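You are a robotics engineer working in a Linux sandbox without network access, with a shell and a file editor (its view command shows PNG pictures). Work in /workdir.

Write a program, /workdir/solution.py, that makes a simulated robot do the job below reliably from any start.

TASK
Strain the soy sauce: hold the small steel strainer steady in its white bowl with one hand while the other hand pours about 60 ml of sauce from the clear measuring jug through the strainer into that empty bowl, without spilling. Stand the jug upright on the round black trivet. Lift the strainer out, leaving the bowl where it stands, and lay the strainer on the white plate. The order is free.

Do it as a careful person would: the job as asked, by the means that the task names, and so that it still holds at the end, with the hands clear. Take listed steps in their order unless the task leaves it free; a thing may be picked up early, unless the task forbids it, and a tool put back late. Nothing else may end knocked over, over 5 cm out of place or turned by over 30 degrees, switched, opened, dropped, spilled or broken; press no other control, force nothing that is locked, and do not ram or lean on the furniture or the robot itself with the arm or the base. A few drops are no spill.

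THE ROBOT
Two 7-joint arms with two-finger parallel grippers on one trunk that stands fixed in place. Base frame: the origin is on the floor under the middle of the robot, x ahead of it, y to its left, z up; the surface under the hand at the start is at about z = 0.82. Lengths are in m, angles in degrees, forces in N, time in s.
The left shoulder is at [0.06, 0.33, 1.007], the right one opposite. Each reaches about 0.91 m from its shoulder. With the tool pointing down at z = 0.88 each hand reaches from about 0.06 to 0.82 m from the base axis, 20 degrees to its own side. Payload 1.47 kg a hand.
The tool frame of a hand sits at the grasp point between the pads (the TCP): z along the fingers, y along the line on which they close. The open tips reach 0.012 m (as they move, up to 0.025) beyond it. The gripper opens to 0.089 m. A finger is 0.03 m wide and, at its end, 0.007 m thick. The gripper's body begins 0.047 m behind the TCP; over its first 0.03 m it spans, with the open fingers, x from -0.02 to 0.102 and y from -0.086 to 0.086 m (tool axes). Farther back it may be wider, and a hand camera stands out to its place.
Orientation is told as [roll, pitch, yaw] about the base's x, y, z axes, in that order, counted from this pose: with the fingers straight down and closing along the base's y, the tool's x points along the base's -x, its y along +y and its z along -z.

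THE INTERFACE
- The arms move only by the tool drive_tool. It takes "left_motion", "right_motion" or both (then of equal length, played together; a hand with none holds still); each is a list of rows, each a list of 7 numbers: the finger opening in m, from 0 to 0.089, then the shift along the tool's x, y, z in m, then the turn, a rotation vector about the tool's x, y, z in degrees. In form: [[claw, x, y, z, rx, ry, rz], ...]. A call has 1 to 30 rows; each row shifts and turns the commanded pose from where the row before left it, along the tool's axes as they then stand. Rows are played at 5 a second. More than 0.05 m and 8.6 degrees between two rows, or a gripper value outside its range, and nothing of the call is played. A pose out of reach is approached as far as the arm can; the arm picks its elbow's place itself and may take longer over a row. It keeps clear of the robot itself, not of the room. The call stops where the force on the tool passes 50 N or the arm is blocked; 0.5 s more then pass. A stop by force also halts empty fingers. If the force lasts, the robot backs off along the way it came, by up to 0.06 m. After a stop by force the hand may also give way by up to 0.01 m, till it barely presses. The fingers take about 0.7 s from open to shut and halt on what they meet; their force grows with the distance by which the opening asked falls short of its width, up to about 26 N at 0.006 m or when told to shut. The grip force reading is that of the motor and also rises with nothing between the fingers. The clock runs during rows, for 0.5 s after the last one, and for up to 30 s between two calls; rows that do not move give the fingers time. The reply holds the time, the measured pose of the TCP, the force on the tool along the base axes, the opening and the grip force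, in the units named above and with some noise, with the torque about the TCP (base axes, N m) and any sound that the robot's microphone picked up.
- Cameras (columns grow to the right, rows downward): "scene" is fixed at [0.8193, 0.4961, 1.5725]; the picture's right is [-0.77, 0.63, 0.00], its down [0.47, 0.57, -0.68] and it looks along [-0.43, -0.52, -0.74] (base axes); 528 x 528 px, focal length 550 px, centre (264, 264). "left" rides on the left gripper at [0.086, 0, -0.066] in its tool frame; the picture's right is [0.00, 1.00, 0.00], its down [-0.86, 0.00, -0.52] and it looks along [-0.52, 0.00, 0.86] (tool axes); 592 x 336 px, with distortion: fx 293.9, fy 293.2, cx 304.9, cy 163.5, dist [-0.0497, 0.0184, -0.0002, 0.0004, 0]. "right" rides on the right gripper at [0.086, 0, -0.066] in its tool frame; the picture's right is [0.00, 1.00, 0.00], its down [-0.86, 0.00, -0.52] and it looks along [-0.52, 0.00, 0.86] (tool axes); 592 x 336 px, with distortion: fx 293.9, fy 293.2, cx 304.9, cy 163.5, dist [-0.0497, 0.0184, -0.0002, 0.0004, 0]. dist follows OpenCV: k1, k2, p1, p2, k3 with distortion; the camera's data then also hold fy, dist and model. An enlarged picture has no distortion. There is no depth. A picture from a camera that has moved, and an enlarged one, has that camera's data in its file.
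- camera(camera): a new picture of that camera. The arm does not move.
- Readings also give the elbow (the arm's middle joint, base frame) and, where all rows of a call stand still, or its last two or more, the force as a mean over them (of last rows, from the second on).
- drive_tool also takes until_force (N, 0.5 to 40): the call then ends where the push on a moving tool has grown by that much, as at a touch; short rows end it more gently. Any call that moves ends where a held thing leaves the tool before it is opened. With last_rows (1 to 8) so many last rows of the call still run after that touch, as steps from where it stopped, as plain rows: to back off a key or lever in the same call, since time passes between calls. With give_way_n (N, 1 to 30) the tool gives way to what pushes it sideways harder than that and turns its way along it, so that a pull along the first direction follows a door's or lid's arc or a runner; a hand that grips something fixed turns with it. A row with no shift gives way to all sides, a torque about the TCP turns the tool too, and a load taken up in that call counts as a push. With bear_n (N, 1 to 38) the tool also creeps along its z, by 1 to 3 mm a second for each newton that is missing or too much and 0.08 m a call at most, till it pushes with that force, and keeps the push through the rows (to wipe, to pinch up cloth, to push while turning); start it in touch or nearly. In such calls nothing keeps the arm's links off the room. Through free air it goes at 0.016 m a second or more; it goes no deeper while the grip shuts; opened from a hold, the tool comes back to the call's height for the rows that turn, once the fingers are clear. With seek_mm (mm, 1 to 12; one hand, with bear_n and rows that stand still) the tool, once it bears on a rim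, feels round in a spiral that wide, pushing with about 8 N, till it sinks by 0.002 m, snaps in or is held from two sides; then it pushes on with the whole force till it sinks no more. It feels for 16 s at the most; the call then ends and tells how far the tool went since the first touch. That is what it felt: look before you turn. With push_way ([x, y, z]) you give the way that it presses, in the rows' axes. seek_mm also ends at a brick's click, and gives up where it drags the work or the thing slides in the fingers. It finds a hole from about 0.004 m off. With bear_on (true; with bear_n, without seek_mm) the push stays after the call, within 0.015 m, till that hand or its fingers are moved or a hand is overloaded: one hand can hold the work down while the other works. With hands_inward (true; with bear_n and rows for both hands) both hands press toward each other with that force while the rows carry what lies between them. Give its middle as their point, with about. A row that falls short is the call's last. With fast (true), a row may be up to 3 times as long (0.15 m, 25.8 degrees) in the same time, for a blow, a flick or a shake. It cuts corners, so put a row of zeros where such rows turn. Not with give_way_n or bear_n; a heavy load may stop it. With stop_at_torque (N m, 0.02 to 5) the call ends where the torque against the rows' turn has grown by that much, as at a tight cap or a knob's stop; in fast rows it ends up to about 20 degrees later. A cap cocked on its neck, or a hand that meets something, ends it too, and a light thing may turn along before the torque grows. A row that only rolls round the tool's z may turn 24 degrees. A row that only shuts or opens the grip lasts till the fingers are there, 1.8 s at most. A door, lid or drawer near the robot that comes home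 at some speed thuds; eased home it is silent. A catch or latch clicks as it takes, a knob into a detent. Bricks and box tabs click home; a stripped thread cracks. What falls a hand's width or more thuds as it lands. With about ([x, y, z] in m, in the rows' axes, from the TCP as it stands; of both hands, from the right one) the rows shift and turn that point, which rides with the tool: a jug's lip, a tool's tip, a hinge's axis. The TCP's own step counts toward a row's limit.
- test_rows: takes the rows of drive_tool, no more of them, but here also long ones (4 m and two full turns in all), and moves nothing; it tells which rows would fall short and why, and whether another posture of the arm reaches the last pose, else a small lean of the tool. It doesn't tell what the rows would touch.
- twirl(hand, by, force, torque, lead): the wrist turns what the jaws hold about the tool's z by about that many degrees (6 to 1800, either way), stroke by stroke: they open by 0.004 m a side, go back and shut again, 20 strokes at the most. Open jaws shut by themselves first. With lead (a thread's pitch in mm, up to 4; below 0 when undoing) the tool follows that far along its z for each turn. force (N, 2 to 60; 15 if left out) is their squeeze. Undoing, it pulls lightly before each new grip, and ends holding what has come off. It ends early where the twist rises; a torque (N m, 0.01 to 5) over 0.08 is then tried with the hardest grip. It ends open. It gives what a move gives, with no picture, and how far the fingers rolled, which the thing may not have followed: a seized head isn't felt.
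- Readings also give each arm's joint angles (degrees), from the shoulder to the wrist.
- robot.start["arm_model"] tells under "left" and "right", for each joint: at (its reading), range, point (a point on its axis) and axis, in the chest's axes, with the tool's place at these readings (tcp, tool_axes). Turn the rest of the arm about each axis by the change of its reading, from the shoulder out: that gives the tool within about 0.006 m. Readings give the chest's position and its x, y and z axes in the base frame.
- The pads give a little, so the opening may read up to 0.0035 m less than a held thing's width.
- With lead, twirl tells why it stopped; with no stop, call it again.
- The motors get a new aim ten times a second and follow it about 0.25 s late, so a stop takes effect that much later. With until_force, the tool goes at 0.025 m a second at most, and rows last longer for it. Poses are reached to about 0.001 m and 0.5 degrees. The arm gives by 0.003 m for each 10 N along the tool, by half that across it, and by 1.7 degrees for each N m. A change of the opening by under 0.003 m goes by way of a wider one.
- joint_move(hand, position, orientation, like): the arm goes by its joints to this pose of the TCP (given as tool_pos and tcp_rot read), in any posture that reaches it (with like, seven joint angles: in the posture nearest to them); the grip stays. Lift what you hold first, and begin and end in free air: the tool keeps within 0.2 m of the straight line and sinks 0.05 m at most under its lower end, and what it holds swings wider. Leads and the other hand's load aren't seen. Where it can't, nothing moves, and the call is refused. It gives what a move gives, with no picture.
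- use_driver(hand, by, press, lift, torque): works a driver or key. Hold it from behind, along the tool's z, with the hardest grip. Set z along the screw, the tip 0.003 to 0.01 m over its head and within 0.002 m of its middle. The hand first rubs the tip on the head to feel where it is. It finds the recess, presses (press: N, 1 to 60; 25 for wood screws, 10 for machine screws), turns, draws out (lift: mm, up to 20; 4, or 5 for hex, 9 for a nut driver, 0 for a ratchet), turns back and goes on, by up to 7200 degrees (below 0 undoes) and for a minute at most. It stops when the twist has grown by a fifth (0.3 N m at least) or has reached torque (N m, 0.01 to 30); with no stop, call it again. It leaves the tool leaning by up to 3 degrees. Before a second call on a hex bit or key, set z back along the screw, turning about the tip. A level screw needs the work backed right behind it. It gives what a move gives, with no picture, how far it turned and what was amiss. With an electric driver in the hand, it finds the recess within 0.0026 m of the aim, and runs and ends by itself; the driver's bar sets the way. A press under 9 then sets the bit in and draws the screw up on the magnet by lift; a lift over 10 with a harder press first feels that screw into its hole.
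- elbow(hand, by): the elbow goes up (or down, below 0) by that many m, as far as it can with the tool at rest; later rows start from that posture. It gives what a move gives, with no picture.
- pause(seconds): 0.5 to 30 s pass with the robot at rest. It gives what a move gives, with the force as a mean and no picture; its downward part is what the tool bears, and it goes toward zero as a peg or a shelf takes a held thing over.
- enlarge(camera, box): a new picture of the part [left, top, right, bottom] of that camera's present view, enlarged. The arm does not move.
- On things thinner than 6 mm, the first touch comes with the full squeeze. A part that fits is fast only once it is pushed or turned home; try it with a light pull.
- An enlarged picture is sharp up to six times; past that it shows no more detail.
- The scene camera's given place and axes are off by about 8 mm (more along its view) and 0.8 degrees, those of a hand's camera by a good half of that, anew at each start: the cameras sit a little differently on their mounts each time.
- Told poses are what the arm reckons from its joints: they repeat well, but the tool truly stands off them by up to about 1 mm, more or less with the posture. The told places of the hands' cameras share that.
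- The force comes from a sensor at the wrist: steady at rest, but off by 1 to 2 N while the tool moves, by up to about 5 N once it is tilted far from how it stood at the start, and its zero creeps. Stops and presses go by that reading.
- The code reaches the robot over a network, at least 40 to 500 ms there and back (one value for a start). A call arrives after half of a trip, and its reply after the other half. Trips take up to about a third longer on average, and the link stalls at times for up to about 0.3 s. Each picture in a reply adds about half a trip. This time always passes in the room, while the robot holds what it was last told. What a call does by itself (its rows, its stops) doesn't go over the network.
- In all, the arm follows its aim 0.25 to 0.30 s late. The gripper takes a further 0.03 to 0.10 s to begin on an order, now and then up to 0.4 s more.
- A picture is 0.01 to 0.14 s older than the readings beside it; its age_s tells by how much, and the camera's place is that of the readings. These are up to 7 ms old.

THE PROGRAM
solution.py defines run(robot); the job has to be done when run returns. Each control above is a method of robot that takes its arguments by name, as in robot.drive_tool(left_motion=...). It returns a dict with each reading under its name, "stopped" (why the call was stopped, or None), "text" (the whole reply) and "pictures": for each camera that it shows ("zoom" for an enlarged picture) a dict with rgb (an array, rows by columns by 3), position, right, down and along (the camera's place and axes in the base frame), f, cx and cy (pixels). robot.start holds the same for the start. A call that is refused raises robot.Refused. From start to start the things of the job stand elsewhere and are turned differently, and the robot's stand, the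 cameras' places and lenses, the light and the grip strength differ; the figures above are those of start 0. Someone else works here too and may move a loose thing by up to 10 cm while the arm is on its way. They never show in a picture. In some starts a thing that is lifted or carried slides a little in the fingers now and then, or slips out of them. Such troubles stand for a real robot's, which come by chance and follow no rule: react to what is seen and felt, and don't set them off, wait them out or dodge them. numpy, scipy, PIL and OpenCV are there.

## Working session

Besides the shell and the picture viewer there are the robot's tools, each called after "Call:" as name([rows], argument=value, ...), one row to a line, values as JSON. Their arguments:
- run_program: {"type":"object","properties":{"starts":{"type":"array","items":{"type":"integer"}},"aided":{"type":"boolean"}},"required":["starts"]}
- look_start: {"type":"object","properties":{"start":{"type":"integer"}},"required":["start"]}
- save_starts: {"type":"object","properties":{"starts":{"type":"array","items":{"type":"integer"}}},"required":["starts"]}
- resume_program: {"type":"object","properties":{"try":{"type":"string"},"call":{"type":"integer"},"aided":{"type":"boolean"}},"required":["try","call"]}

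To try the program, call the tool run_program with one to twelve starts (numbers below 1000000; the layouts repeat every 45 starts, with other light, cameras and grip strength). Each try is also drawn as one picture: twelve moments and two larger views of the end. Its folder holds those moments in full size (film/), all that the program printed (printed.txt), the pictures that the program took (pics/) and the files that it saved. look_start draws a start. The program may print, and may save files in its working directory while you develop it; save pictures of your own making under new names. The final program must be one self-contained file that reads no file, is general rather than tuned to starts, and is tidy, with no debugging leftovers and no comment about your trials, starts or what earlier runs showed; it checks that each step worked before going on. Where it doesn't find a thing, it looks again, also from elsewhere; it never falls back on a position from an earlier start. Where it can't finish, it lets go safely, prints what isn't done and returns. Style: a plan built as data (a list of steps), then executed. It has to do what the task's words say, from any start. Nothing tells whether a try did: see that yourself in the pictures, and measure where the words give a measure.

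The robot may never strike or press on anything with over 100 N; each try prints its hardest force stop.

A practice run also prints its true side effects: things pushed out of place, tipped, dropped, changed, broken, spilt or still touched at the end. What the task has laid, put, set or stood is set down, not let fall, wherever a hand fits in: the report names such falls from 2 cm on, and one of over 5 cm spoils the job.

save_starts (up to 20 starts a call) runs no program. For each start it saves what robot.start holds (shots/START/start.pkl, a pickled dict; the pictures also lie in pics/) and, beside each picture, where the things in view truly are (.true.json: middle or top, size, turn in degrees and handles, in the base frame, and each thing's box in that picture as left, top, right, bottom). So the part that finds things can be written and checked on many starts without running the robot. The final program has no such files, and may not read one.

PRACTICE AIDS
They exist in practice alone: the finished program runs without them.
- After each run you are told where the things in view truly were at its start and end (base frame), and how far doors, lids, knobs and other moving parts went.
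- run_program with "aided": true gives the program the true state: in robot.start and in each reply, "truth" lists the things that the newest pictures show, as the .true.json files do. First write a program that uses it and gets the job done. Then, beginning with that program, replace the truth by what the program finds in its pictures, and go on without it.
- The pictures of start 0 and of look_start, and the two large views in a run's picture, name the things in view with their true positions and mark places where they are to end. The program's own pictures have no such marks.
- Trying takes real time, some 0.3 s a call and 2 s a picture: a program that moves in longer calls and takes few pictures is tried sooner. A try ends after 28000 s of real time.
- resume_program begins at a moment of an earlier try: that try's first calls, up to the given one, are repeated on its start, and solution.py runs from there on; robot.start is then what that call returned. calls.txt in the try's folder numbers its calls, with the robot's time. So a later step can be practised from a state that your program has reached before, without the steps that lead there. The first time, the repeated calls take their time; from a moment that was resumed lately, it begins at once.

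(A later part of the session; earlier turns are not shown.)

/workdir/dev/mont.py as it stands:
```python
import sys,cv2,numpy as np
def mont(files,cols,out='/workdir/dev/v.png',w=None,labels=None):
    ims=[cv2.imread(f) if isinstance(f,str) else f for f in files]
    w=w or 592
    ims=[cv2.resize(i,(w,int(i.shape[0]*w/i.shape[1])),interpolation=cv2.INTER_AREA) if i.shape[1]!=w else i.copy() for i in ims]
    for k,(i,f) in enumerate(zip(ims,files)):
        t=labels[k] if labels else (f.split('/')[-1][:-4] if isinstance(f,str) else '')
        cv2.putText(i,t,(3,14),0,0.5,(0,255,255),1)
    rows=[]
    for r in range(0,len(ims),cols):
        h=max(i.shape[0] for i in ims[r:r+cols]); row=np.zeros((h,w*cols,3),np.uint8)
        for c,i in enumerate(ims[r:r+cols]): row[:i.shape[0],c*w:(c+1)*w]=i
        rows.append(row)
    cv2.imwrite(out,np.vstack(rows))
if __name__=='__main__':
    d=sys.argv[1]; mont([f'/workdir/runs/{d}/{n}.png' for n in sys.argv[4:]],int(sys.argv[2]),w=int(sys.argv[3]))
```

View /workdir/runs/011_start36/film.png

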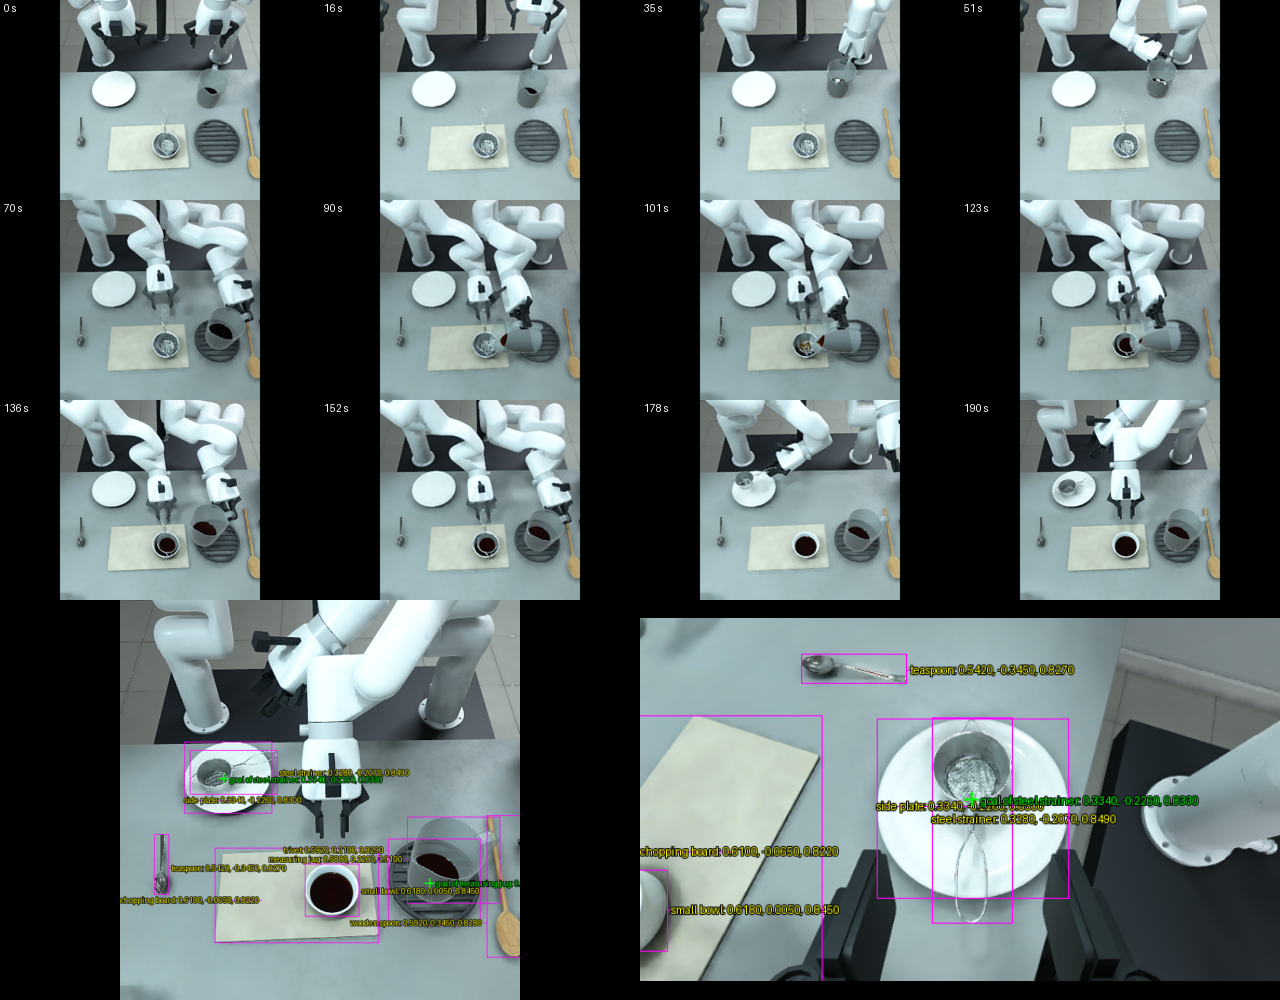

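```bash
cd /workdir; ls; ls src dev runs; wc -l src/*.py dev/c1.py; cat src/a_head.py src/b_vision.py
```

```text
dev
pics
runs
shots
solution.py
src
start0
dev:
V.py
c1.py
circ.py
common.py
e1.py
e2.py
e3.py
e4.py
e5.py
h0.png
kin.py
kin_.py
lib0.py
lib1.py
m0.png
m1.png
m2.png
mont.py
plan1.py
plan2.py
plan3.py
plan4.py
pol.py
rect.py
t1.py
t2.py
t_f.py
v.png
v_bowl.png
v_jug.png
v_plate.png
v_trivet.png

runs:
004_start0
005_start24
005_start7
006_start0
006_start5
007_start0
008_start0
009_start0
010_start35
010_start36
011_start35
011_start36

src:
a_head.py
b_vision.py
c_models.py
d_robot.py
   75 src/a_head.py
  121 src/b_vision.py
  117 src/c_models.py
  119 src/d_robot.py
   85 dev/c1.py
  517 total
"""Strain soy sauce from a measuring jug into a bowl with a two-armed robot."""
import cv2
import numpy as np
from scipy.ndimage import gaussian_filter1d, map_coordinates
from scipy.spatial.transform import Rotation

UP = np.array([0.0, 0.0, 1.0])
TABLE = 0.82
TOOL_DOWN = np.diag([-1.0, 1.0, -1.0])


# ---------------------------------------------------------------- geometry

def heading(azimuth):
    a = np.radians(azimuth)
    return np.stack([np.cos(a), np.sin(a), 0 * a], -1)


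def bearing(vector):
    return np.degrees(np.arctan2(vector[1], vector[0]))


def wrap(angle):
    return (angle + 180) % 360 - 180


def at_height(point, z):
    return np.array([point[0], point[1], z])


def apart(a, b):
    """Distance between two places, seen from above."""
    return np.hypot(a[0] - b[0], a[1] - b[1])


def turn(x=0.0, y=0.0, z=0.0):
    return Rotation.from_euler("xyz", [x, y, z], degrees=True).as_matrix()


def pose(position, axes=np.eye(3)):
    matrix = np.eye(4)
    matrix[:3, :3], matrix[:3, 3] = axes, position
    return matrix


def shifted(matrix, shift):
    return pose(shift) @ matrix


def placed(matrix, points):
    return points @ matrix[:3, :3].T + matrix[:3, 3]


def aim(azimuth, pitch):
    """Tool axes with the fingers along the azimuth, pitched down, and the camera on top."""
    return turn(z=azimuth) @ turn(y=pitch - 90) @ np.diag([1.0, -1.0, -1.0])


def gap(a, b):
    """Distance and angle between two poses."""
    angle = Rotation.from_matrix(a[:3, :3].T @ b[:3, :3]).magnitude()
    return np.linalg.norm(a[:3, 3] - b[:3, 3]), np.degrees(angle)


def blend(a, b, u):
    spin = Rotation.from_matrix(a[:3, :3].T @ b[:3, :3]).as_rotvec()
    return pose(a[:3, 3] + u * (b[:3, 3] - a[:3, 3]), a[:3, :3] @ Rotation.from_rotvec(u * spin).as_matrix())


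def arc(radius, z, start=0, end=360, n=60):
    return radius * heading(start + (np.arange(n) + 0.5) * (end - start) / n) + z * UP


def stroke(a, b, n):
    return np.linspace(a, b, n)


# ------------------------------------------------------------------ vision

# What an outline looks like: lighter, darker or just different on its left, a bright line, or a line of any shade.
LIGHT, DARK, EDGE, LINE, WIRE = range(5)


class View:
    """A picture with its camera; `mount` corrects the camera's told pose."""

    def __init__(self, picture, mount=np.eye(4)):
        self.told = pose(picture["position"], np.column_stack([picture[k] for k in ("right", "down", "along")]))
        self.camera = self.told @ mount
        self.focal = np.array([picture["f"], picture.get("fy", picture["f"])])
        self.centre = np.array([picture["cx"], picture["cy"]])
        self.dist = picture.get("dist") if picture.get("dist") is not None else [0] * 5
        self.rgb = np.asarray(picture["rgb"], np.float32)
        self.size = np.array(self.rgb.shape[1::-1])
        self.grey = np.log(cv2.GaussianBlur(self.rgb.mean(2), (0, 0), 0.8) + 25)
        self.hidden = np.zeros(self.grey.shape, np.uint8)

    def project(self, points):
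        local = (points - self.camera[:3, 3]) @ self.camera[:3, :3]
        flat = np.clip(local[..., :2] / np.maximum(local[..., 2:], 1e-3), -1.5, 1.5)
        r2 = (flat ** 2).sum(-1, keepdims=True)
        return self.centre + self.focal * flat * (1 + self.dist[0] * r2 + self.dist[1] * r2 ** 2)

    def sees(self, pixels):
        inside = ((pixels > 2) & (pixels < self.size - 2)).all(-1)
        return inside & (self.sample(self.hidden, pixels, order=0) == 0)

    @staticmethod
    def sample(image, pixels, order=1):
        return map_coordinates(image, [pixels[..., 1] - 0.5, pixels[..., 0] - 0.5], order=order, mode="nearest")

    def hide(self, points):
        """Leave out the part of the picture that a convex body covers."""
        cv2.fillConvexPoly(self.hidden, cv2.convexHull(self.project(points).astype(np.int32)), 1)


def trace(view, outlines):
    """Pixels of the outlines, the normals to their left in the picture, and their kinds."""
    pixels = [view.project(points) for points, _ in outlines]
    along = np.vstack([np.gradient(p, axis=0) for p in pixels])
    along /= np.linalg.norm(along, axis=1, keepdims=True) + 1e-9
    kinds = np.concatenate([np.full(len(points), kind) for points, kind in outlines])
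    return np.vstack(pixels), along[:, ::-1] * [1, -1], kinds


def evidence(view, pixels, normals, kinds, offsets, width):
    """Contrast of the right kind at each outline point, for each offset along its normal."""
    def across(shift):
        spots = pixels[:, None] + (offsets + shift)[None, :, None] * normals[:, None]
        side = 1.5 * normals[:, None, ::-1] * [1, -1]
        return sum(view.sample(view.grey, spots + k * side) for k in (-1, 0, 1)) / 3

    step = across(1.5) - across(-1.5)
    middle, left, right = across(0), across(width), across(-width)
    ridge, groove = middle - np.maximum(left, right), np.minimum(left, right) - middle
    contrast = np.choose(kinds[:, None], [step, -step, np.abs(step), ridge, np.maximum(ridge, groove)])
    return np.maximum(contrast, 0) * view.sees(pixels[:, None] + offsets[None, :, None] * normals[:, None])


def fit(view, model, guess, reach, faint=0.03, width=3.0, stiffness=0.0, rounds=7):
    """Adjust the numbers of `model`, within `reach` of the guess, till its outlines lie on the picture's.

    Returns the numbers and the share of the visible outline that the picture confirms.
    """
    rng = np.random.default_rng(0)
    guess, reach = np.array(guess, float), np.array(reach, float)
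    best = guess.copy()
    for scale in 0.55 ** np.arange(rounds):
        pixels, normals, kinds = trace(view, model(best))
        moves = np.array([((trace(view, model(best + 0.01 * d))[0] - pixels) * normals).sum(1) * 100
                          for d in np.diag(scale * reach)])
        span = np.clip(np.abs(moves).sum(0).max(), 3, 80)
        offsets = np.arange(-span, span, 0.5)
        table = np.log1p(evidence(view, pixels, normals, kinds, offsets, width) / faint)
        table = gaussian_filter1d(table, 0.5 + span / 15, axis=1)
        table -= table.mean(1, keepdims=True)
        middle = np.zeros(len(best))
        for spread, count in ((1, 1500), (0.3, 400), (0.1, 400)):
            tries = np.vstack([middle, middle + spread * rng.uniform(-1, 1, (count, len(best)))])
            index = np.clip(np.rint((tries @ moves + span) * 2).astype(int), 0, len(offsets) - 1)
            strain = (((best - guess) / reach + tries * scale) ** 2).sum(1)
            middle = tries[np.argmax(table[np.arange(len(pixels)), index].mean(1) - stiffness * strain)]
        best += middle * scale * reach
    return best, support(view, model(best), faint, width)


def support(view, outlines, faint=0.03, width=3.0):
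    """Share of the visible outline that shows in the picture; a mostly hidden outline counts for less."""
    pixels, normals, kinds = trace(view, outlines)
    shown = evidence(view, pixels, normals, kinds, np.array([-1.0, 0.0, 1.0]), width).max(1) > faint
    return shown.sum() / max(view.sees(pixels).sum(), 0.4 * len(pixels))


def ground_grid(area, step):
    (x0, x1), (y0, y1) = area
    x, y = np.meshgrid(np.arange(x0, x1, step), np.arange(y0, y1, step), indexing="ij")
    return np.stack([x, y, 0 * x], -1)


def scan(view, rings, base, area, count, step=0.002):
    """The likeliest places in the area for something that shows these level rings (radius, height, kind, contrast)."""
    pad = int(max(ring[0] for ring in rings) / step) + 5
    grid = ground_grid([(low - pad * step, high + pad * step) for low, high in area], step)
    rows, cols = np.array(grid.shape[:2]) - 2 * pad
    score = np.zeros((rows, cols), np.float32)
    for radius, height, kind, full in rings:
        pixels = view.project(grid + (base + height) * UP)
        plan = np.where(view.sees(pixels), view.sample(view.grey, pixels), np.nan)
        for way in arc(1, 0, n=48):
            corners = [pad + np.rint(way[:2] * (radius / step + k)).astype(int) for k in (-2, 0, 2)]
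            inner, middle, outer = (plan[i:i + rows, j:j + cols] for i, j in corners)
            contrast = {LIGHT: inner - outer, DARK: outer - inner, LINE: middle - np.maximum(inner, outer)}[kind]
            score += np.nan_to_num(np.clip(contrast / full, -0.3, 1))
    peaks = np.argwhere(score == cv2.dilate(score, np.ones((21, 21), np.uint8)))
    peaks = peaks[np.argsort(-score[tuple(peaks.T)])[:count]]
    return [grid[i + pad, j + pad] + base * UP for i, j in peaks]
```

```bash
cd /workdir; cat src/c_models.py src/d_robot.py
```

```text
def finger_outlines(opening):
    """Silhouette of the two fingers in the tool frame, the gripper being wide open."""
    edges = [((0.0153, 0.0076, -0.002), (0.0153, 0.0076, 0.010)), ((0.0153, 0.0066, 0.012), (0.0153, 0.003, 0.012)),
             ((0.011, 0, 0.0118), (-0.011, 0, 0.0118)), ((-0.0137, 0, 0.008), (-0.0137, 0, -0.008))]
    return [(((stroke(a, b, 10) + [0, opening / 2, 0]) * [1, side, 1])[::side], DARK)
            for a, b in edges for side in (1, -1)]


def calibrate(picture, tool, opening):
    """How a hand's camera truly sits on its mount, from where it shows the fingers; None if they don't show."""
    view = View(picture)
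    axes = view.told[:3, :3]
    shift, shown = fit(view, lambda x: [(placed(tool, p) - axes @ x, kind) for p, kind in finger_outlines(opening)],
                       [0, 0, 0], [0.01, 0.01, 0.015], faint=0.15)
    return pose(shift) if shown > 0.75 else None


def hide_fingers(view, tool, opening):
    for side in (1, -1):
        for thickness, tip in ((0.010, 0.027 - 0.15 * opening), (0.018, 0.019 - 0.15 * opening), (0.034, -0.016)):
            view.hide(placed(tool, np.array([[x, side * (opening / 2 + y), z] for x in (-0.016, 0.017)
                                             for y in (-0.001, thickness) for z in (-0.05, tip)])))


# Each thing is described in its own frame: origin under the middle of its round part, x toward its handle.
JUG_HEIGHT, JUG_RIM, JUG_FOOT, JUG_BAR = 0.145, 0.060, 0.051, 0.0935
JUG_LIP = np.array([-0.073, 0, JUG_HEIGHT])
BASKET_HEIGHT, BASKET_RIM = 0.0445, 0.0385
BOARD, TRIVET, PLATE = TABLE + 0.004, TABLE + 0.018, TABLE + 0.0075
BOWL_FLOOR = BOARD + 0.004


def jug_body():
    return np.vstack([arc(JUG_RIM + 0.004, JUG_HEIGHT), arc(JUG_FOOT + 0.004, 0), JUG_LIP * 1.05]
                     + [[0.103, y, z] for y in (-0.015, 0.015) for z in (0.02, 0.142)])


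def jug_outlines(eye):
    """Rim with its spout, sides and handle as they show from `eye`."""
    angles = np.arange(2.5, 360, 5)
    rim = (0.0585 + 0.0125 * np.exp(-((angles - 180) / 16) ** 2))[:, None] * heading(angles) + 0.144 * UP
    bend = np.array([0.074, 0, 0.113]) + 0.0198 * heading(np.linspace(80, 10, 8))[:, [0, 2, 1]]
    spine = np.vstack([stroke([0.062, 0, 0.133], [0.074, 0, 0.133], 6), bend,
                       stroke([0.094, 0, 0.11], [0.092, 0, 0.04], 12)])
    along = np.gradient(spine, axis=0)
    thin = np.cross(along / np.linalg.norm(along, axis=1, keepdims=True), [0, 1, 0])
    normal = np.cross(along, eye - spine)
    wide, deep = 0.011 * normal[:, 1:2], 0.0052 * (normal * thin).sum(1, keepdims=True)
    bulge = (0.011 * wide * [0, 1, 0] + 0.0052 * deep * thin) / np.hypot(wide, deep)
    return [(rim, LINE), (spine + bulge, EDGE), (spine - bulge, EDGE)]


def standing_jug_outlines(eye):
    side = bearing(eye) + 180
    spread = 180 if np.hypot(eye[0], eye[1]) < 0.06 else 90
    return jug_outlines(eye) + [(arc(0.048, 0.022, side - spread, side + spread, 30), DARK)]


def strainer_outlines(eye):
    """Ring of the basket and wire loop of the handle."""
    reach = np.array([0.073, 0.078, 0.084, 0.090, 0.096, 0.102, 0.108, 0.114, 0.120, 0.126, 0.132, 0.138, 0.143, 0.147])
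    half = np.array([15, 45, 76, 100, 117, 128, 134, 136, 135, 131, 124, 111, 90, 55]) * 1e-4
    side = np.column_stack([reach, half, np.full(len(reach), BASKET_HEIGHT)])
    loop = np.vstack([side, [0.149, 0, BASKET_HEIGHT], side[::-1] * [1, -1, 1]])
    loop = np.insert(loop, np.arange(1, len(loop)), (loop[1:] + loop[:-1]) / 2, axis=0)
    return [(arc(BASKET_RIM - 0.0008, BASKET_HEIGHT, 15, 345, 40), WIRE), (loop, WIRE)]


class Shape:
    """How a thing looks: rings to find it by, outlines to place it by, and how much of them has to show."""

    def __init__(self, rings, outlines=None, faint=0.03, line=0.003, enough=0.6):
        self.rings, self.faint, self.line, self.enough, self.round = rings, faint, line, enough, outlines is None
        self.outlines = outlines or (lambda eye: [(arc(radius, z), kind) for radius, z, kind, _ in rings])

    def seen_from(self, view, place):
        eye = placed(np.linalg.inv(place), view.camera[:3, 3])
        return [(placed(place, points), kind) for points, kind in self.outlines(eye)]

    def width(self, view, place):
        return np.clip(self.line * view.focal[0] / np.linalg.norm(place[:3, 3] - view.camera[:3, 3]), 2.5, 12)

    def refine(self, view, place, shift=0.008, twist=8.0):
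        """Best place near a given one for the thing standing upright, and the share of it that shows there."""
        def moved(x):
            return shifted(place, [x[0], x[1], 0]) @ pose([0, 0, 0], turn(z=0 if self.round else x[2]))

        x, shown = fit(view, lambda x: self.seen_from(view, moved(x)), [0, 0, 0], [shift, shift, twist], self.faint,
                       self.width(view, place))
        return moved(x), shown

    def facing(self, view, spot):
        """The thing at this spot, turned the way that suits the picture best."""
        def match(place):
            pixels, normals, kinds = trace(view, self.seen_from(view, place))
            found = evidence(view, pixels, normals, kinds, np.arange(-2.0, 3.0), self.width(view, place))
            return np.log1p(found.max(1) / self.faint).sum()

        return max((pose(spot, turn(z=yaw)) for yaw in range(0, 360, 360 if self.round else 3)), key=match)

    def find(self, view, base, area):
        """Place of the thing within the area, or None."""
        found = [self.refine(view, self.facing(view, spot)) for spot in scan(view, self.rings, base, area, 3)]
        self.all=found
        place, shown = max(found, key=lambda item: item[1])
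        return place if shown >= self.enough else None


SHAPES = {
    "jug": Shape([(0.048, 0.022, DARK, 0.3), (0.0585, 0.144, LINE, 0.04)], standing_jug_outlines, faint=0.015),
    "strainer": Shape([(BASKET_RIM, BASKET_HEIGHT, LINE, 0.15)], strainer_outlines, faint=0.04, line=0.002),
    "bowl": Shape([(0.0493, 0.041, LINE, 0.1)], faint=0.03, line=0.005),
    "plate": Shape([(0.0992, 0.0195, LIGHT, 0.2)], faint=0.12),
    "trivet": Shape([(0.085, 0.016, DARK, 0.3)], faint=0.12),
}


# ------------------------------------------------------------------- hands

class Setback(Exception):
    """Something did not work out; the plan takes stock and may try again."""


class Hand:
    """One arm with its gripper, its camera and what it holds."""

    def __init__(self, cell, side):
        self.cell, self.side, self.sign = cell, side, 1 if side == "left" else -1
        self.shoulder = np.array([0.06, 0.33 * self.sign, 1.007])
        self.goal = self.tool()
        self.claw = min(self.read("opening"), 0.089)
        self.load = None
        picture = cell.reply["pictures"][side]
        self.mount = calibrate(picture, self.goal, self.read("opening"))
        self.lens = np.linalg.inv(self.goal) @ View(picture).told

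    def read(self, name):
        return self.cell.reply[f"{self.side}_{name}"]

    def tool(self):
        return pose(self.read("tool_pos"), turn(*self.read("tcp_rot")) @ TOOL_DOWN)

    def outward(self, point):
        return bearing(point - self.shoulder)

    def follow(self, poses, **options):
        """Play poses as rows; raises a Setback where the arm is stopped or falls short."""
        rows = []
        for before, after in zip([self.goal] + poses, poses):
            step = np.linalg.inv(before) @ after
            spin = Rotation.from_matrix(step[:3, :3]).as_rotvec(degrees=True)
            rows.append([float(value) for value in (self.claw, *step[:3, 3], *spin)])
        for first in range(0, len(rows), 30):
            self.cell.call("drive_tool", **{f"{self.side}_motion": rows[first:first + 30]}, **options)
            if self.cell.reply["stopped"]:
                self.goal = self.tool()
                raise Setback(self.cell.reply["stopped"])
        distance, angle = gap(poses[-1], self.tool())
        self.goal = poses[-1] if distance < 0.003 and angle < 1.2 else self.tool()
        if distance > 0.012 or angle > 5:
            raise Setback(f"the {self.side} arm fell short of its goal")

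    def glide(self, path, speed=0.2, spin=40.0, **options):
        """Follow path(0..1), easing in and out, at these top speeds (m/s, degrees/s)."""
        offset = np.linalg.inv(path(0)) @ self.goal

        def joined(u):
            return path(u) @ blend(offset, np.eye(4), u)

        steps = np.array([gap(joined(u), joined(u + 0.05)) for u in np.arange(20) * 0.05])
        count = int(np.ceil(20 * 5 * np.pi / 2 * (steps / [speed, spin]).max())) + 1
        self.follow([joined(0.5 - 0.5 * np.cos(np.pi * (k + 1) / count)) for k in range(count)], **options)

    def move(self, goal, speed=0.2, spin=40.0, **options):
        start = self.goal
        self.glide(lambda u: blend(start, goal, u), speed, spin, **options)

    def shift(self, by, speed=0.2, **options):
        self.move(shifted(self.goal, by), speed, **options)

    def wrist_azimuth(self):
        """Azimuth of the tool, counted so that it tells how far the wrist is wound."""
        wound = self.sign * self.read("joint angles")[6] + self.outward(self.goal[:3, 3])
        return wound + wrap(bearing(self.goal[:3, 1]) + 90 - wound)

    def swing(self, position, azimuth, pitch):
        """Go through free air, turning the way that the wrist allows."""
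        axes = self.goal[:3, :3]
        start = np.array([*self.goal[:3, 3], self.wrist_azimuth(), np.degrees(np.arctan2(-axes[2, 2], axes[2, 0]))])
        change = np.array([*position, azimuth, pitch]) - start
        self.glide(lambda u: pose((start + u * change)[:3], aim(*(start + u * change)[3:])), 0.24, 42)

    def watch(self, point, distance, slope, azimuth=0.0):
        """Point the camera at a place, looking down by `slope` from this far."""
        pitch = slope - np.degrees(np.arccos(self.lens[2, 2]))
        self.swing(point - aim(azimuth, pitch) @ (self.lens[:3, 3] + distance * self.lens[:3, 2]), azimuth, pitch)

    def rise(self, height):
        if self.goal[2, 3] < height:
            self.shift((height - self.goal[2, 3]) * UP)

    def grip(self, opening):
        self.claw = opening
        self.follow([self.goal])
        return self.read("opening")

    def holds(self, thinnest, thickest):
        return self.claw == 0 and thinnest < self.read("opening") < thickest

    def held(self):
        return self.goal @ self.load

    def carry(self, path, speed, spin, **options):
        """Take what the hand holds along path(0..1)."""
        grasp = np.linalg.inv(self.load)
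        self.glide(lambda u: path(u) @ grasp, speed, spin, **options)

    def bring(self, place, speed, spin=20.0, **options):
        start = self.held()
        self.carry(lambda u: blend(start, place, u), speed, spin, **options)

    def look(self):
        picture = self.cell.robot.camera(camera=self.side)["pictures"][self.side]
        if self.mount is None and self.read("opening") > 0.085:
            self.mount = calibrate(picture, self.tool(), self.read("opening"))
        return self.view_of(picture)

    def enlarge(self, box):
        return self.view_of(self.cell.robot.enlarge(camera=self.side, box=box)["pictures"]["zoom"])

    def view_of(self, picture):
        view = View(picture, np.eye(4) if self.mount is None else self.mount)
        hide_fingers(view, self.tool(), self.read("opening"))
        return view
```

```bash
cd /workdir; cat dev/c1.py dev/V.py dev/common.py dev/pol.py dev/kin.py
```

```text
import pickle
class Cell:
    def __init__(s,robot):
        s.robot,s.reply=robot,robot.start; s.left,s.right=Hand(s,'left'),Hand(s,'right'); s.n=0; s.T={}; s.note(robot.start)
    def note(s,r):
        t=r.get('truth') or []
        if isinstance(t,dict): t=t.get('things',t)
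        for x in t: s.T[x['name']]=x
    def call(s,name,**kw):
        s.reply=r=getattr(s.robot,name)(**kw)
        for h in('left','right'):
            if h+'_motion' in kw: print('   ',h[0],'t',r['t'],len(kw[h+'_motion']),r[h+'_tool_pos'],r[h+'_joint angles'],r[h+'_elbow'],r[h+'_ft_force'],r[h+'_moment'],r[h+'_opening'],r['stopped'] or '')
    def shot(s,cam,tag,box=None):
        r=s.robot.camera(camera=cam) if box is None else s.robot.enlarge(camera=cam,box=box)
        s.note(r); pic=r['pictures'][cam if box is None else 'zoom']; h=getattr(s,cam,None)
        pickle.dump(dict(pic=pic,cam=cam,state={k:v for k,v in r.items() if k!='pictures'},last={k:v for k,v in s.reply.items() if k!='pictures'},T=dict(s.T),mount=h and h.mount,load=h and h.load),open(tag+'.pkl','wb'))
        cv2.imwrite(tag+'.png',np.ascontiguousarray(pic['rgb'][:,:,::-1])); print(tag)
        return h and h.view_of(pic)
    def jug(s):
        J=s.T['measuring jug']; return np.array([*J['centre'][:2],TABLE])-0.0135*heading(J['yaw']),J['yaw']
    def strainer(s):
        S=s.T['steel strainer']; return at_height(S['centre'],BOWL_FLOOR)-0.0487*heading(S['yaw']),S['yaw']
    def show(s,n): print('      truth',s.T[n])
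def run(robot):
    c=Cell(robot); L,R=c.left,c.right
    R.watch(np.array([0.42,-0.38,TABLE]),0.48,85); c.shot('right','r0')
    L.watch(np.array([0.45,0.14,TABLE]),0.5,85); c.shot('left','l1')
    L.watch(np.array([0.68,0.12,TABLE]),0.45,72); c.shot('left','l2')
    ax,yaw=c.jug(); L.watch(ax+0.145*UP-[0.015,0,0],0.22,88); c.shot('left','top')
    ax,yaw=c.jug(); bw=np.array(c.T['small bowl']['centre'])
    spot=np.array([bw[0]-0.28,max(0.16,bw[1]+0.11),TABLE]); d=wrap(150-yaw)
    a0=min([yaw+180*k for k in range(-3,3)],key=lambda a:max(abs(a-L.outward(ax+0.087*heading(yaw))),abs(a+d-L.outward(spot+0.087*heading(150)))))
    G=lambda ax,yaw:ax+0.087*heading(yaw)+0.122*UP
    L.claw=0.05; L.swing(G(ax,yaw)+0.1*UP,a0,90); c.shot('left','prepinch'); c.show('measuring jug')
    ax2,yaw2=c.jug()
    if apart(ax,ax2)>0.005: print('MOVED'); return
    L.shift(-0.1*UP,0.08); c.shot('left','pinch'); print(L.grip(0))
    L.glide(lambda u:pose(G(ax+(spot-ax)*u,yaw)+0.002*UP,aim(a0,90)),0.08)
    L.glide(lambda u:pose(G(spot,yaw+d*u)+0.002*UP,aim(a0+d*u,90)),0.08,40)
    L.shift(-0.002*UP); L.grip(0.05); L.shift(0.13*UP); c.shot('left','postpinch')
    ax,yaw=c.jug(); J=pose(ax,turn(z=yaw)); A=aim(-90,12); grasp=pose(np.array([JUG_BAR,0,0.101])-0.012*A[:,2],A)
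    pre=J@grasp@pose([0,0,-0.06]); L.claw=0.03
    L.swing(pre[:3,3]+0.14*UP,yaw-90,12); c.shot('left','highside'); L.move(pre); c.shot('left','preside'); c.show('measuring jug')
    L.move(J@grasp,0.05); c.shot('left','side'); L.grip(0); c.shot('left','gripped'); c.show('measuring jug')
    L.load=np.linalg.inv(grasp)
    L.bring(shifted(J,0.04*UP),0.05); c.shot('left','lifted'); c.show('measuring jug')
    tv=at_height(c.T['trivet'].get('top',c.T['trivet'].get('centre')),TRIVET); yt=max(100,122+L.outward(tv))
    L.bring(pose(tv+0.022*UP,turn(z=yt)),0.12); c.shot('left','hover'); c.show('measuring jug')
    K,sy=c.strainer(); A=aim(180,22); sg=pose(np.array([0.118,0,BASKET_HEIGHT])-0.01*A[:,2],A); S=pose(K,turn(z=sy))
    R.claw=0.055; P=S@sg
    R.swing(P[:3,3]+0.16*UP-0.02*heading(sy+180),wrap(sy+180),30); c.shot('right','shigh')
    K,sy=c.strainer(); S=pose(K,turn(z=sy)); P=S@sg
    R.move(shifted(P@pose([0,0,-0.02]),0.04*UP)); c.shot('right','spre'); R.move(P,0.05); R.grip(0); R.load=np.linalg.inv(sg)
    v=c.shot('right','sgrip'); ring=K+BASKET_HEIGHT*UP; u=v.project(ring); box=[int(u[0]-100),max(0,int(u[1]-60)),int(u[0]+100),max(0,int(u[1]-60))+113]
    c.shot('right','empty',box); c.show('steel strainer')
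    yh=max(100,122+L.outward(K+[0,0.15,0]))
    def tilted(th):
        u=min(1,th/55); y=yh+(90-yh)*u; t=np.radians(th)
        z=max(ring[2]+0.02,0.858+0.145*np.cos(t)-0.022*np.sin(t))
        return pose(at_height(ring,z)+(0.006+0.07*(1-u)**2)*heading(y),turn(y=-th,z=y))@pose(-JUG_LIP)
    L.bring(tilted(0),0.1); L.carry(lambda u:tilted(58*u),0.15,20); c.shot('left','t58'); c.shot('right','t58r'); c.show('measuring jug')
    th=58
    for nx in (64,66,68,69,70,71,72):
        L.carry(lambda u:tilted(th+(nx-th)*u),0.1,5); th=nx; c.call('pause',seconds=3); print(th,c.reply['left_ft_force'],c.reply['left_moment']); c.shot('right','p%d'%th,box)
    c.shot('left','t72'); c.show('measuring jug')
    L.carry(lambda u:tilted(72-12*u),0.1,15); c.call('pause',seconds=2); c.shot('right','pend',box)
    L.carry(lambda u:tilted(60-60*u),0.15,20); c.shot('left','back'); c.shot('right','backr'); c.shot('scene','backs')
    tv=at_height(c.T['trivet'].get('top',c.T['trivet'].get('centre')),TRIVET)
    L.bring(pose(tv+0.022*UP,turn(z=yt)),0.1); c.shot('left','hover2'); c.shot('right','hover2r'); c.show('measuring jug')
    for k in range(8):
        L.bring(pose(tv+(0.016-0.003*k)*UP,turn(z=yt)),0.03); c.call('pause',seconds=0.6); print(16-3*k,c.reply['left_ft_force'],c.reply['left_moment'])
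    c.shot('left','down'); c.show('measuring jug')
    L.grip(0.03); L.load=None; L.move(L.goal@pose([0,0,-0.06]),0.08); c.shot('left','off'); L.shift(0.15*UP); L.watch(at_height(tv,0.9),0.36,70,yt-90); c.shot('left','jugend'); c.show('measuring jug')
    L.watch(np.array([0.6,0.36,TABLE]),0.45,70,20)
    R.bring(shifted(S,0.058*UP),0.04); c.shot('right','slift'); c.show('steel strainer')
    pl=np.array(c.T['side plate']['centre'])
    def cost(a):
        W=pl-0.32*heading(a); return abs(apart(W,R.shoulder)-0.43)+2*max(0,0.17-W[0])+(not 50<R.outward(W)-a<155)
    a=min(range(-115,21,5),key=cost); print('plate az',a)
    R.bring(pose(at_height(pl+0.03*heading(a),PLATE+0.055),turn(z=a+180)),0.15,30); c.shot('right','overplate'); c.show('steel strainer')
    pl=np.array(c.T['side plate']['centre'])
    R.bring(pose(at_height(pl+0.03*heading(a),PLATE-0.001),turn(z=a+180)),0.05); c.shot('right','laid'); c.show('steel strainer')
    R.grip(0.055); R.load=None; R.shift(0.1*UP); R.watch(at_height(pl,0.85),0.33,70,a); c.shot('right','plateend'); c.show('steel strainer')
    L.watch(at_height(bw,0.85),0.25,75,0); c.shot('left','bowlend',[205,107,405,220])
import sys,glob,pickle,json,time
src=''.join(open(f).read() for f in sorted(glob.glob('/workdir/src/[a-y]_*.py')))
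open('/tmp/_all.py','w').write(src)
exec(compile(src,'/tmp/_all.py','exec'))
from common import truth,start
from mont import mont
np.set_printoptions(precision=4,suppress=True,linewidth=170)
def tool_of(s,h): return pose(s[h+'_tool_pos'],turn(*s[h+'_tcp_rot'])@TOOL_DOWN)
def draw(view,outl,k=2,gamma=0.75,crop=False,im=None,col=(0,255,0)):
    if im is None:
        im=(255*(view.rgb[:,:,::-1]/255)**gamma).astype(np.uint8); im=cv2.resize(im,None,fx=k,fy=k,interpolation=cv2.INTER_CUBIC)
    if outl:
        px=trace(view,outl)[0]
        for u,s in zip(px,view.sees(px)): cv2.circle(im,(int(u[0]*k),int(u[1]*k)),1,col if s else (0,0,255),-1)
        if crop:
            c=(px.min(0)+px.max(0))/2*k; r=(px.max(0)-px.min(0)).max()*k*0.6; im=cv2.getRectSubPix(im,(int(2*r),int(2*r)),(float(c[0]),float(c[1])))
    return im
def cal(S,h): return calibrate(S['pictures'][h],tool_of(S,h),S[h+'_opening'])
def jug_truth(T):
    J=T['measuring jug']; return np.array([*J['centre'][:2],J['foot_top_z'][0]])-0.0135*heading(J['yaw']),J['yaw']
def LL(f): return pickle.load(open('/workdir/runs/'+f+'.pkl','rb'))
def rectify(v,M,ur,vr,res=0.00025,grid=0.01,ax=(0,1)):
    us=np.arange(ur[0],ur[1],res); vs=np.arange(vr[1],vr[0],-res); U,W=np.meshgrid(us,vs); P=np.zeros(U.shape+(3,)); P[...,ax[0]]=U; P[...,ax[1]]=W
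    m=(v.project(placed(M,P))-0.5).astype(np.float32); im=cv2.remap(np.ascontiguousarray(v.rgb[:,:,::-1]),m[...,0],m[...,1],cv2.INTER_CUBIC)
    lo,hi=np.percentile(im[im>45],[3,99]); im=np.clip((im-lo)*255/(hi-lo),0,255).astype(np.uint8); ov=im.copy()
    for a in np.arange(np.ceil(ur[0]/grid),ur[1]/grid):
        x=int(round((a*grid-ur[0])/res)); cv2.line(ov,(x,0),(x,im.shape[0]),(0,255,255),1); cv2.putText(im,'%d'%round(a*grid*1000),(x+2,10),0,0.35,(0,0,255))
    for a in np.arange(np.ceil(vr[0]/grid),vr[1]/grid):
        y=int(round((vr[1]-a*grid)/res)); cv2.line(ov,(0,y),(im.shape[1],y),(0,255,255),1); cv2.putText(im,'%d'%round(a*grid*1000),(2,y-2),0,0.35,(0,0,255))
    return cv2.addWeighted(im,0.8,ov,0.2,0)
def true_places(T):
    o={}
    if 'measuring jug' in T: a,y=jug_truth(T); o['jug']=pose(a,turn(z=y))
    if 'steel strainer' in T: S=T['steel strainer']; o['strainer']=pose(at_height(S['centre'],S['foot_top_z'][0])-0.0487*heading(S['yaw']),turn(z=S['yaw']))
    if 'small bowl' in T: o['bowl']=pose(at_height(T['small bowl']['centre'],BOARD))
    if 'side plate' in T: o['plate']=pose(at_height(T['side plate']['centre'],TABLE))
    if 'trivet' in T: o['trivet']=pose(at_height(T['trivet'].get('top',T['trivet'].get('centre')),TABLE))
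    return o
def sview(S,h):
    v=View(S['pictures'][h],cal(S,h)); hide_fingers(v,tool_of(S,h),S[h+'_opening']); return v
import json,pickle,numpy as np
def truth(s):
    T={}
    for c in ['scene','left','right']:
        for t in json.load(open(f'/workdir/shots/{s}/pics/000_{c}.true.json'))['things']:
            T.setdefault(t['name'],t)
    return T
def start(s): return pickle.load(open(f'/workdir/shots/{s}/start.pkl','rb'))
from V import *
from kin import Arm
def track(A,q,poses,mode,sub=2):
    q=np.radians(q); prev=pose(*A.fk(q)[:2])
    for P in poses:
        for k in range(sub):
            G=blend(prev,P,(k+1)/sub)
            for it in range(4):
                tp,tR,Pp,Ax=A.fk(q); e=np.r_[G[:3,3]-tp,0.3*Rotation.from_matrix(G[:3,:3]@tR.T).as_rotvec()]
                J=np.r_[np.cross(Ax,tp-Pp).T,0.3*Ax.T]; W=mode(A,q,J,e); Jw=J*W
                q=q+Jw.T@np.linalg.solve(Jw@J.T+1e-5*np.eye(6),e)
        prev=P
    return np.degrees(q)
plain=lambda A,q,J,e:np.ones(7)
def cases():
    def swing(A,q,pos,az,pitch,a0=None):
        p,R=A.fk(np.radians(q))[:2]; s=np.array([*p,bearing(R[:,1])+90 if a0 is None else a0,np.degrees(np.arctan2(-R[2,2],R[2,0]))]); s[3]=az+wrap(s[3]-az) if a0 is None else a0; c=np.array([*pos,az,pitch])-s
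        return [pose((s+u*c)[:3],aim(*(s+u*c)[3:])) for u in np.linspace(0,1,25)[1:]]
    def line(A,q,q2):
        a=pose(*A.fk(np.radians(q))[:2]); b=pose(*A.fk(np.radians(q2))[:2]); return [blend(a,b,u) for u in np.linspace(0,1,25)[1:]]
    L=Arm(start(35),'left'); R=Arm(start(35),'right')
    q=[27.5,-20.5,-14,119.5,-5.1,80.4,-14.8]; yield L,q,swing(L,q,[0.3898,0.2052,1.0759],60,12),[-30.2,-57.8,72.9,138.1,-26.2,68,99.7]
    q=[22.4,-47.6,5.8,137.8,4.4,89.8,-3.5]; yield L,q,swing(L,q,[0.2215,0.1455,1.0755],60,12),[-7.5,-62.9,76.0,132.1,-15.9,97.2,99.9]
    for A,q,q2 in [(L,[-30.2,-57.8,72.9,138.1,-26.2,68,99.7],[-39.7,-59.0,95.0,143.0,-18.3,59.6,114.7]),(L,[-41.7,-59.5,87.1,148.5,-23.7,50.9,111.4],[-112.1,-86.7,85.4,125.4,-33.4,-30.2,115.4]),
        (R,[-17.4,6.1,66.0,138.2,-117.6,46.7,139.3],[12.2,22.9,62.0,123.7,-46.6,113.9,164.5]),(R,[12.2,22.9,62.0,123.7,-46.6,113.9,164.5],[16.5,32.0,56.9,124.0,-50.2,111.6,171.8]),(L,[27.2,15.1,-19.2,102.7,5.6,63.1,-161.8],[28.0,-17.0,-16.5,137.6,-5.7,58.7,-14.9]),(L,[64.9,22.0,1.8,118.6,-44.0,108.0,153.8],[61.1,17.4,-0.4,128.2,-48.0,101.4,154.5])]:
        yield A,q,line(A,q,q2),q2
if __name__=='__main__':
  for A,q,P,q2 in cases(): print(np.round(track(A,q,P,plain)),np.round(q2))
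import numpy as np
from scipy.spatial.transform import Rotation as Rot
from scipy.optimize import least_squares
def skew(a): return np.array([[0,-a[2],a[1]],[a[2],0,-a[0]],[-a[1],a[0],0]])
class Arm:
    def __init__(s,st,h):
        m=st['arm_model'][h]; s.at=np.radians(m['at']); s.lim=np.radians(m['range']); c=np.array(st['chest position'])
        s.pt=np.array(m['point'])+c; s.ax=np.array(m['axis']); s.ax/=np.linalg.norm(s.ax,axis=1)[:,None]
        s.tcp=np.array(m['tcp'])+c; s.R=np.array(m['tool_axes']).T; s.K=[skew(a) for a in s.ax]; s.K2=[k@k for k in s.K]
    def fk(s,q):
        R=np.eye(3); t=np.zeros(3); P=[];A=[]
        for i in range(7):
            P.append(R@s.pt[i]+t); A.append(R@s.ax[i]); d=q[i]-s.at[i]
            Q=np.eye(3)+np.sin(d)*s.K[i]+(1-np.cos(d))*s.K2[i]
            t=t+R@(s.pt[i]-Q@s.pt[i]); R=R@Q
        return R@s.tcp+t,R@s.R,np.array(P),np.array(A)
    def ik(s,p,R,q0,it=60,margin=np.radians(3),rest=None):
        q=np.array(q0,float)
        for k in range(it):
            tp,tR,P,A=s.fk(q)
            e=np.r_[p-tp,0.3*Rot.from_matrix(R@tR.T).as_rotvec()]
            if np.linalg.norm(e)<2e-4: break
            J=np.r_[np.cross(A,tp-P).T,0.3*A.T]
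            n=np.linalg.norm(e); e=e*min(1,0.08/n)
            free=np.ones(7)
            for _ in range(2):
                Jf=J*free
                dq=Jf.T@np.linalg.solve(Jf@Jf.T+1e-4*np.eye(6),e)
                bad=((q+dq<s.lim[:,0]+margin)|(q+dq>s.lim[:,1]-margin))
                if not (bad&(free>0)).any(): break
                free[bad]=0
            m=np.abs(dq).max(); dq*=min(1,0.3/max(m,1e-9))
            q=np.clip(q+dq,s.lim[:,0]+margin,s.lim[:,1]-margin)
        tp,tR,P,A=s.fk(q)
        return q,np.linalg.norm(np.r_[p-tp,0.3*Rot.from_matrix(R@tR.T).as_rotvec()])
```

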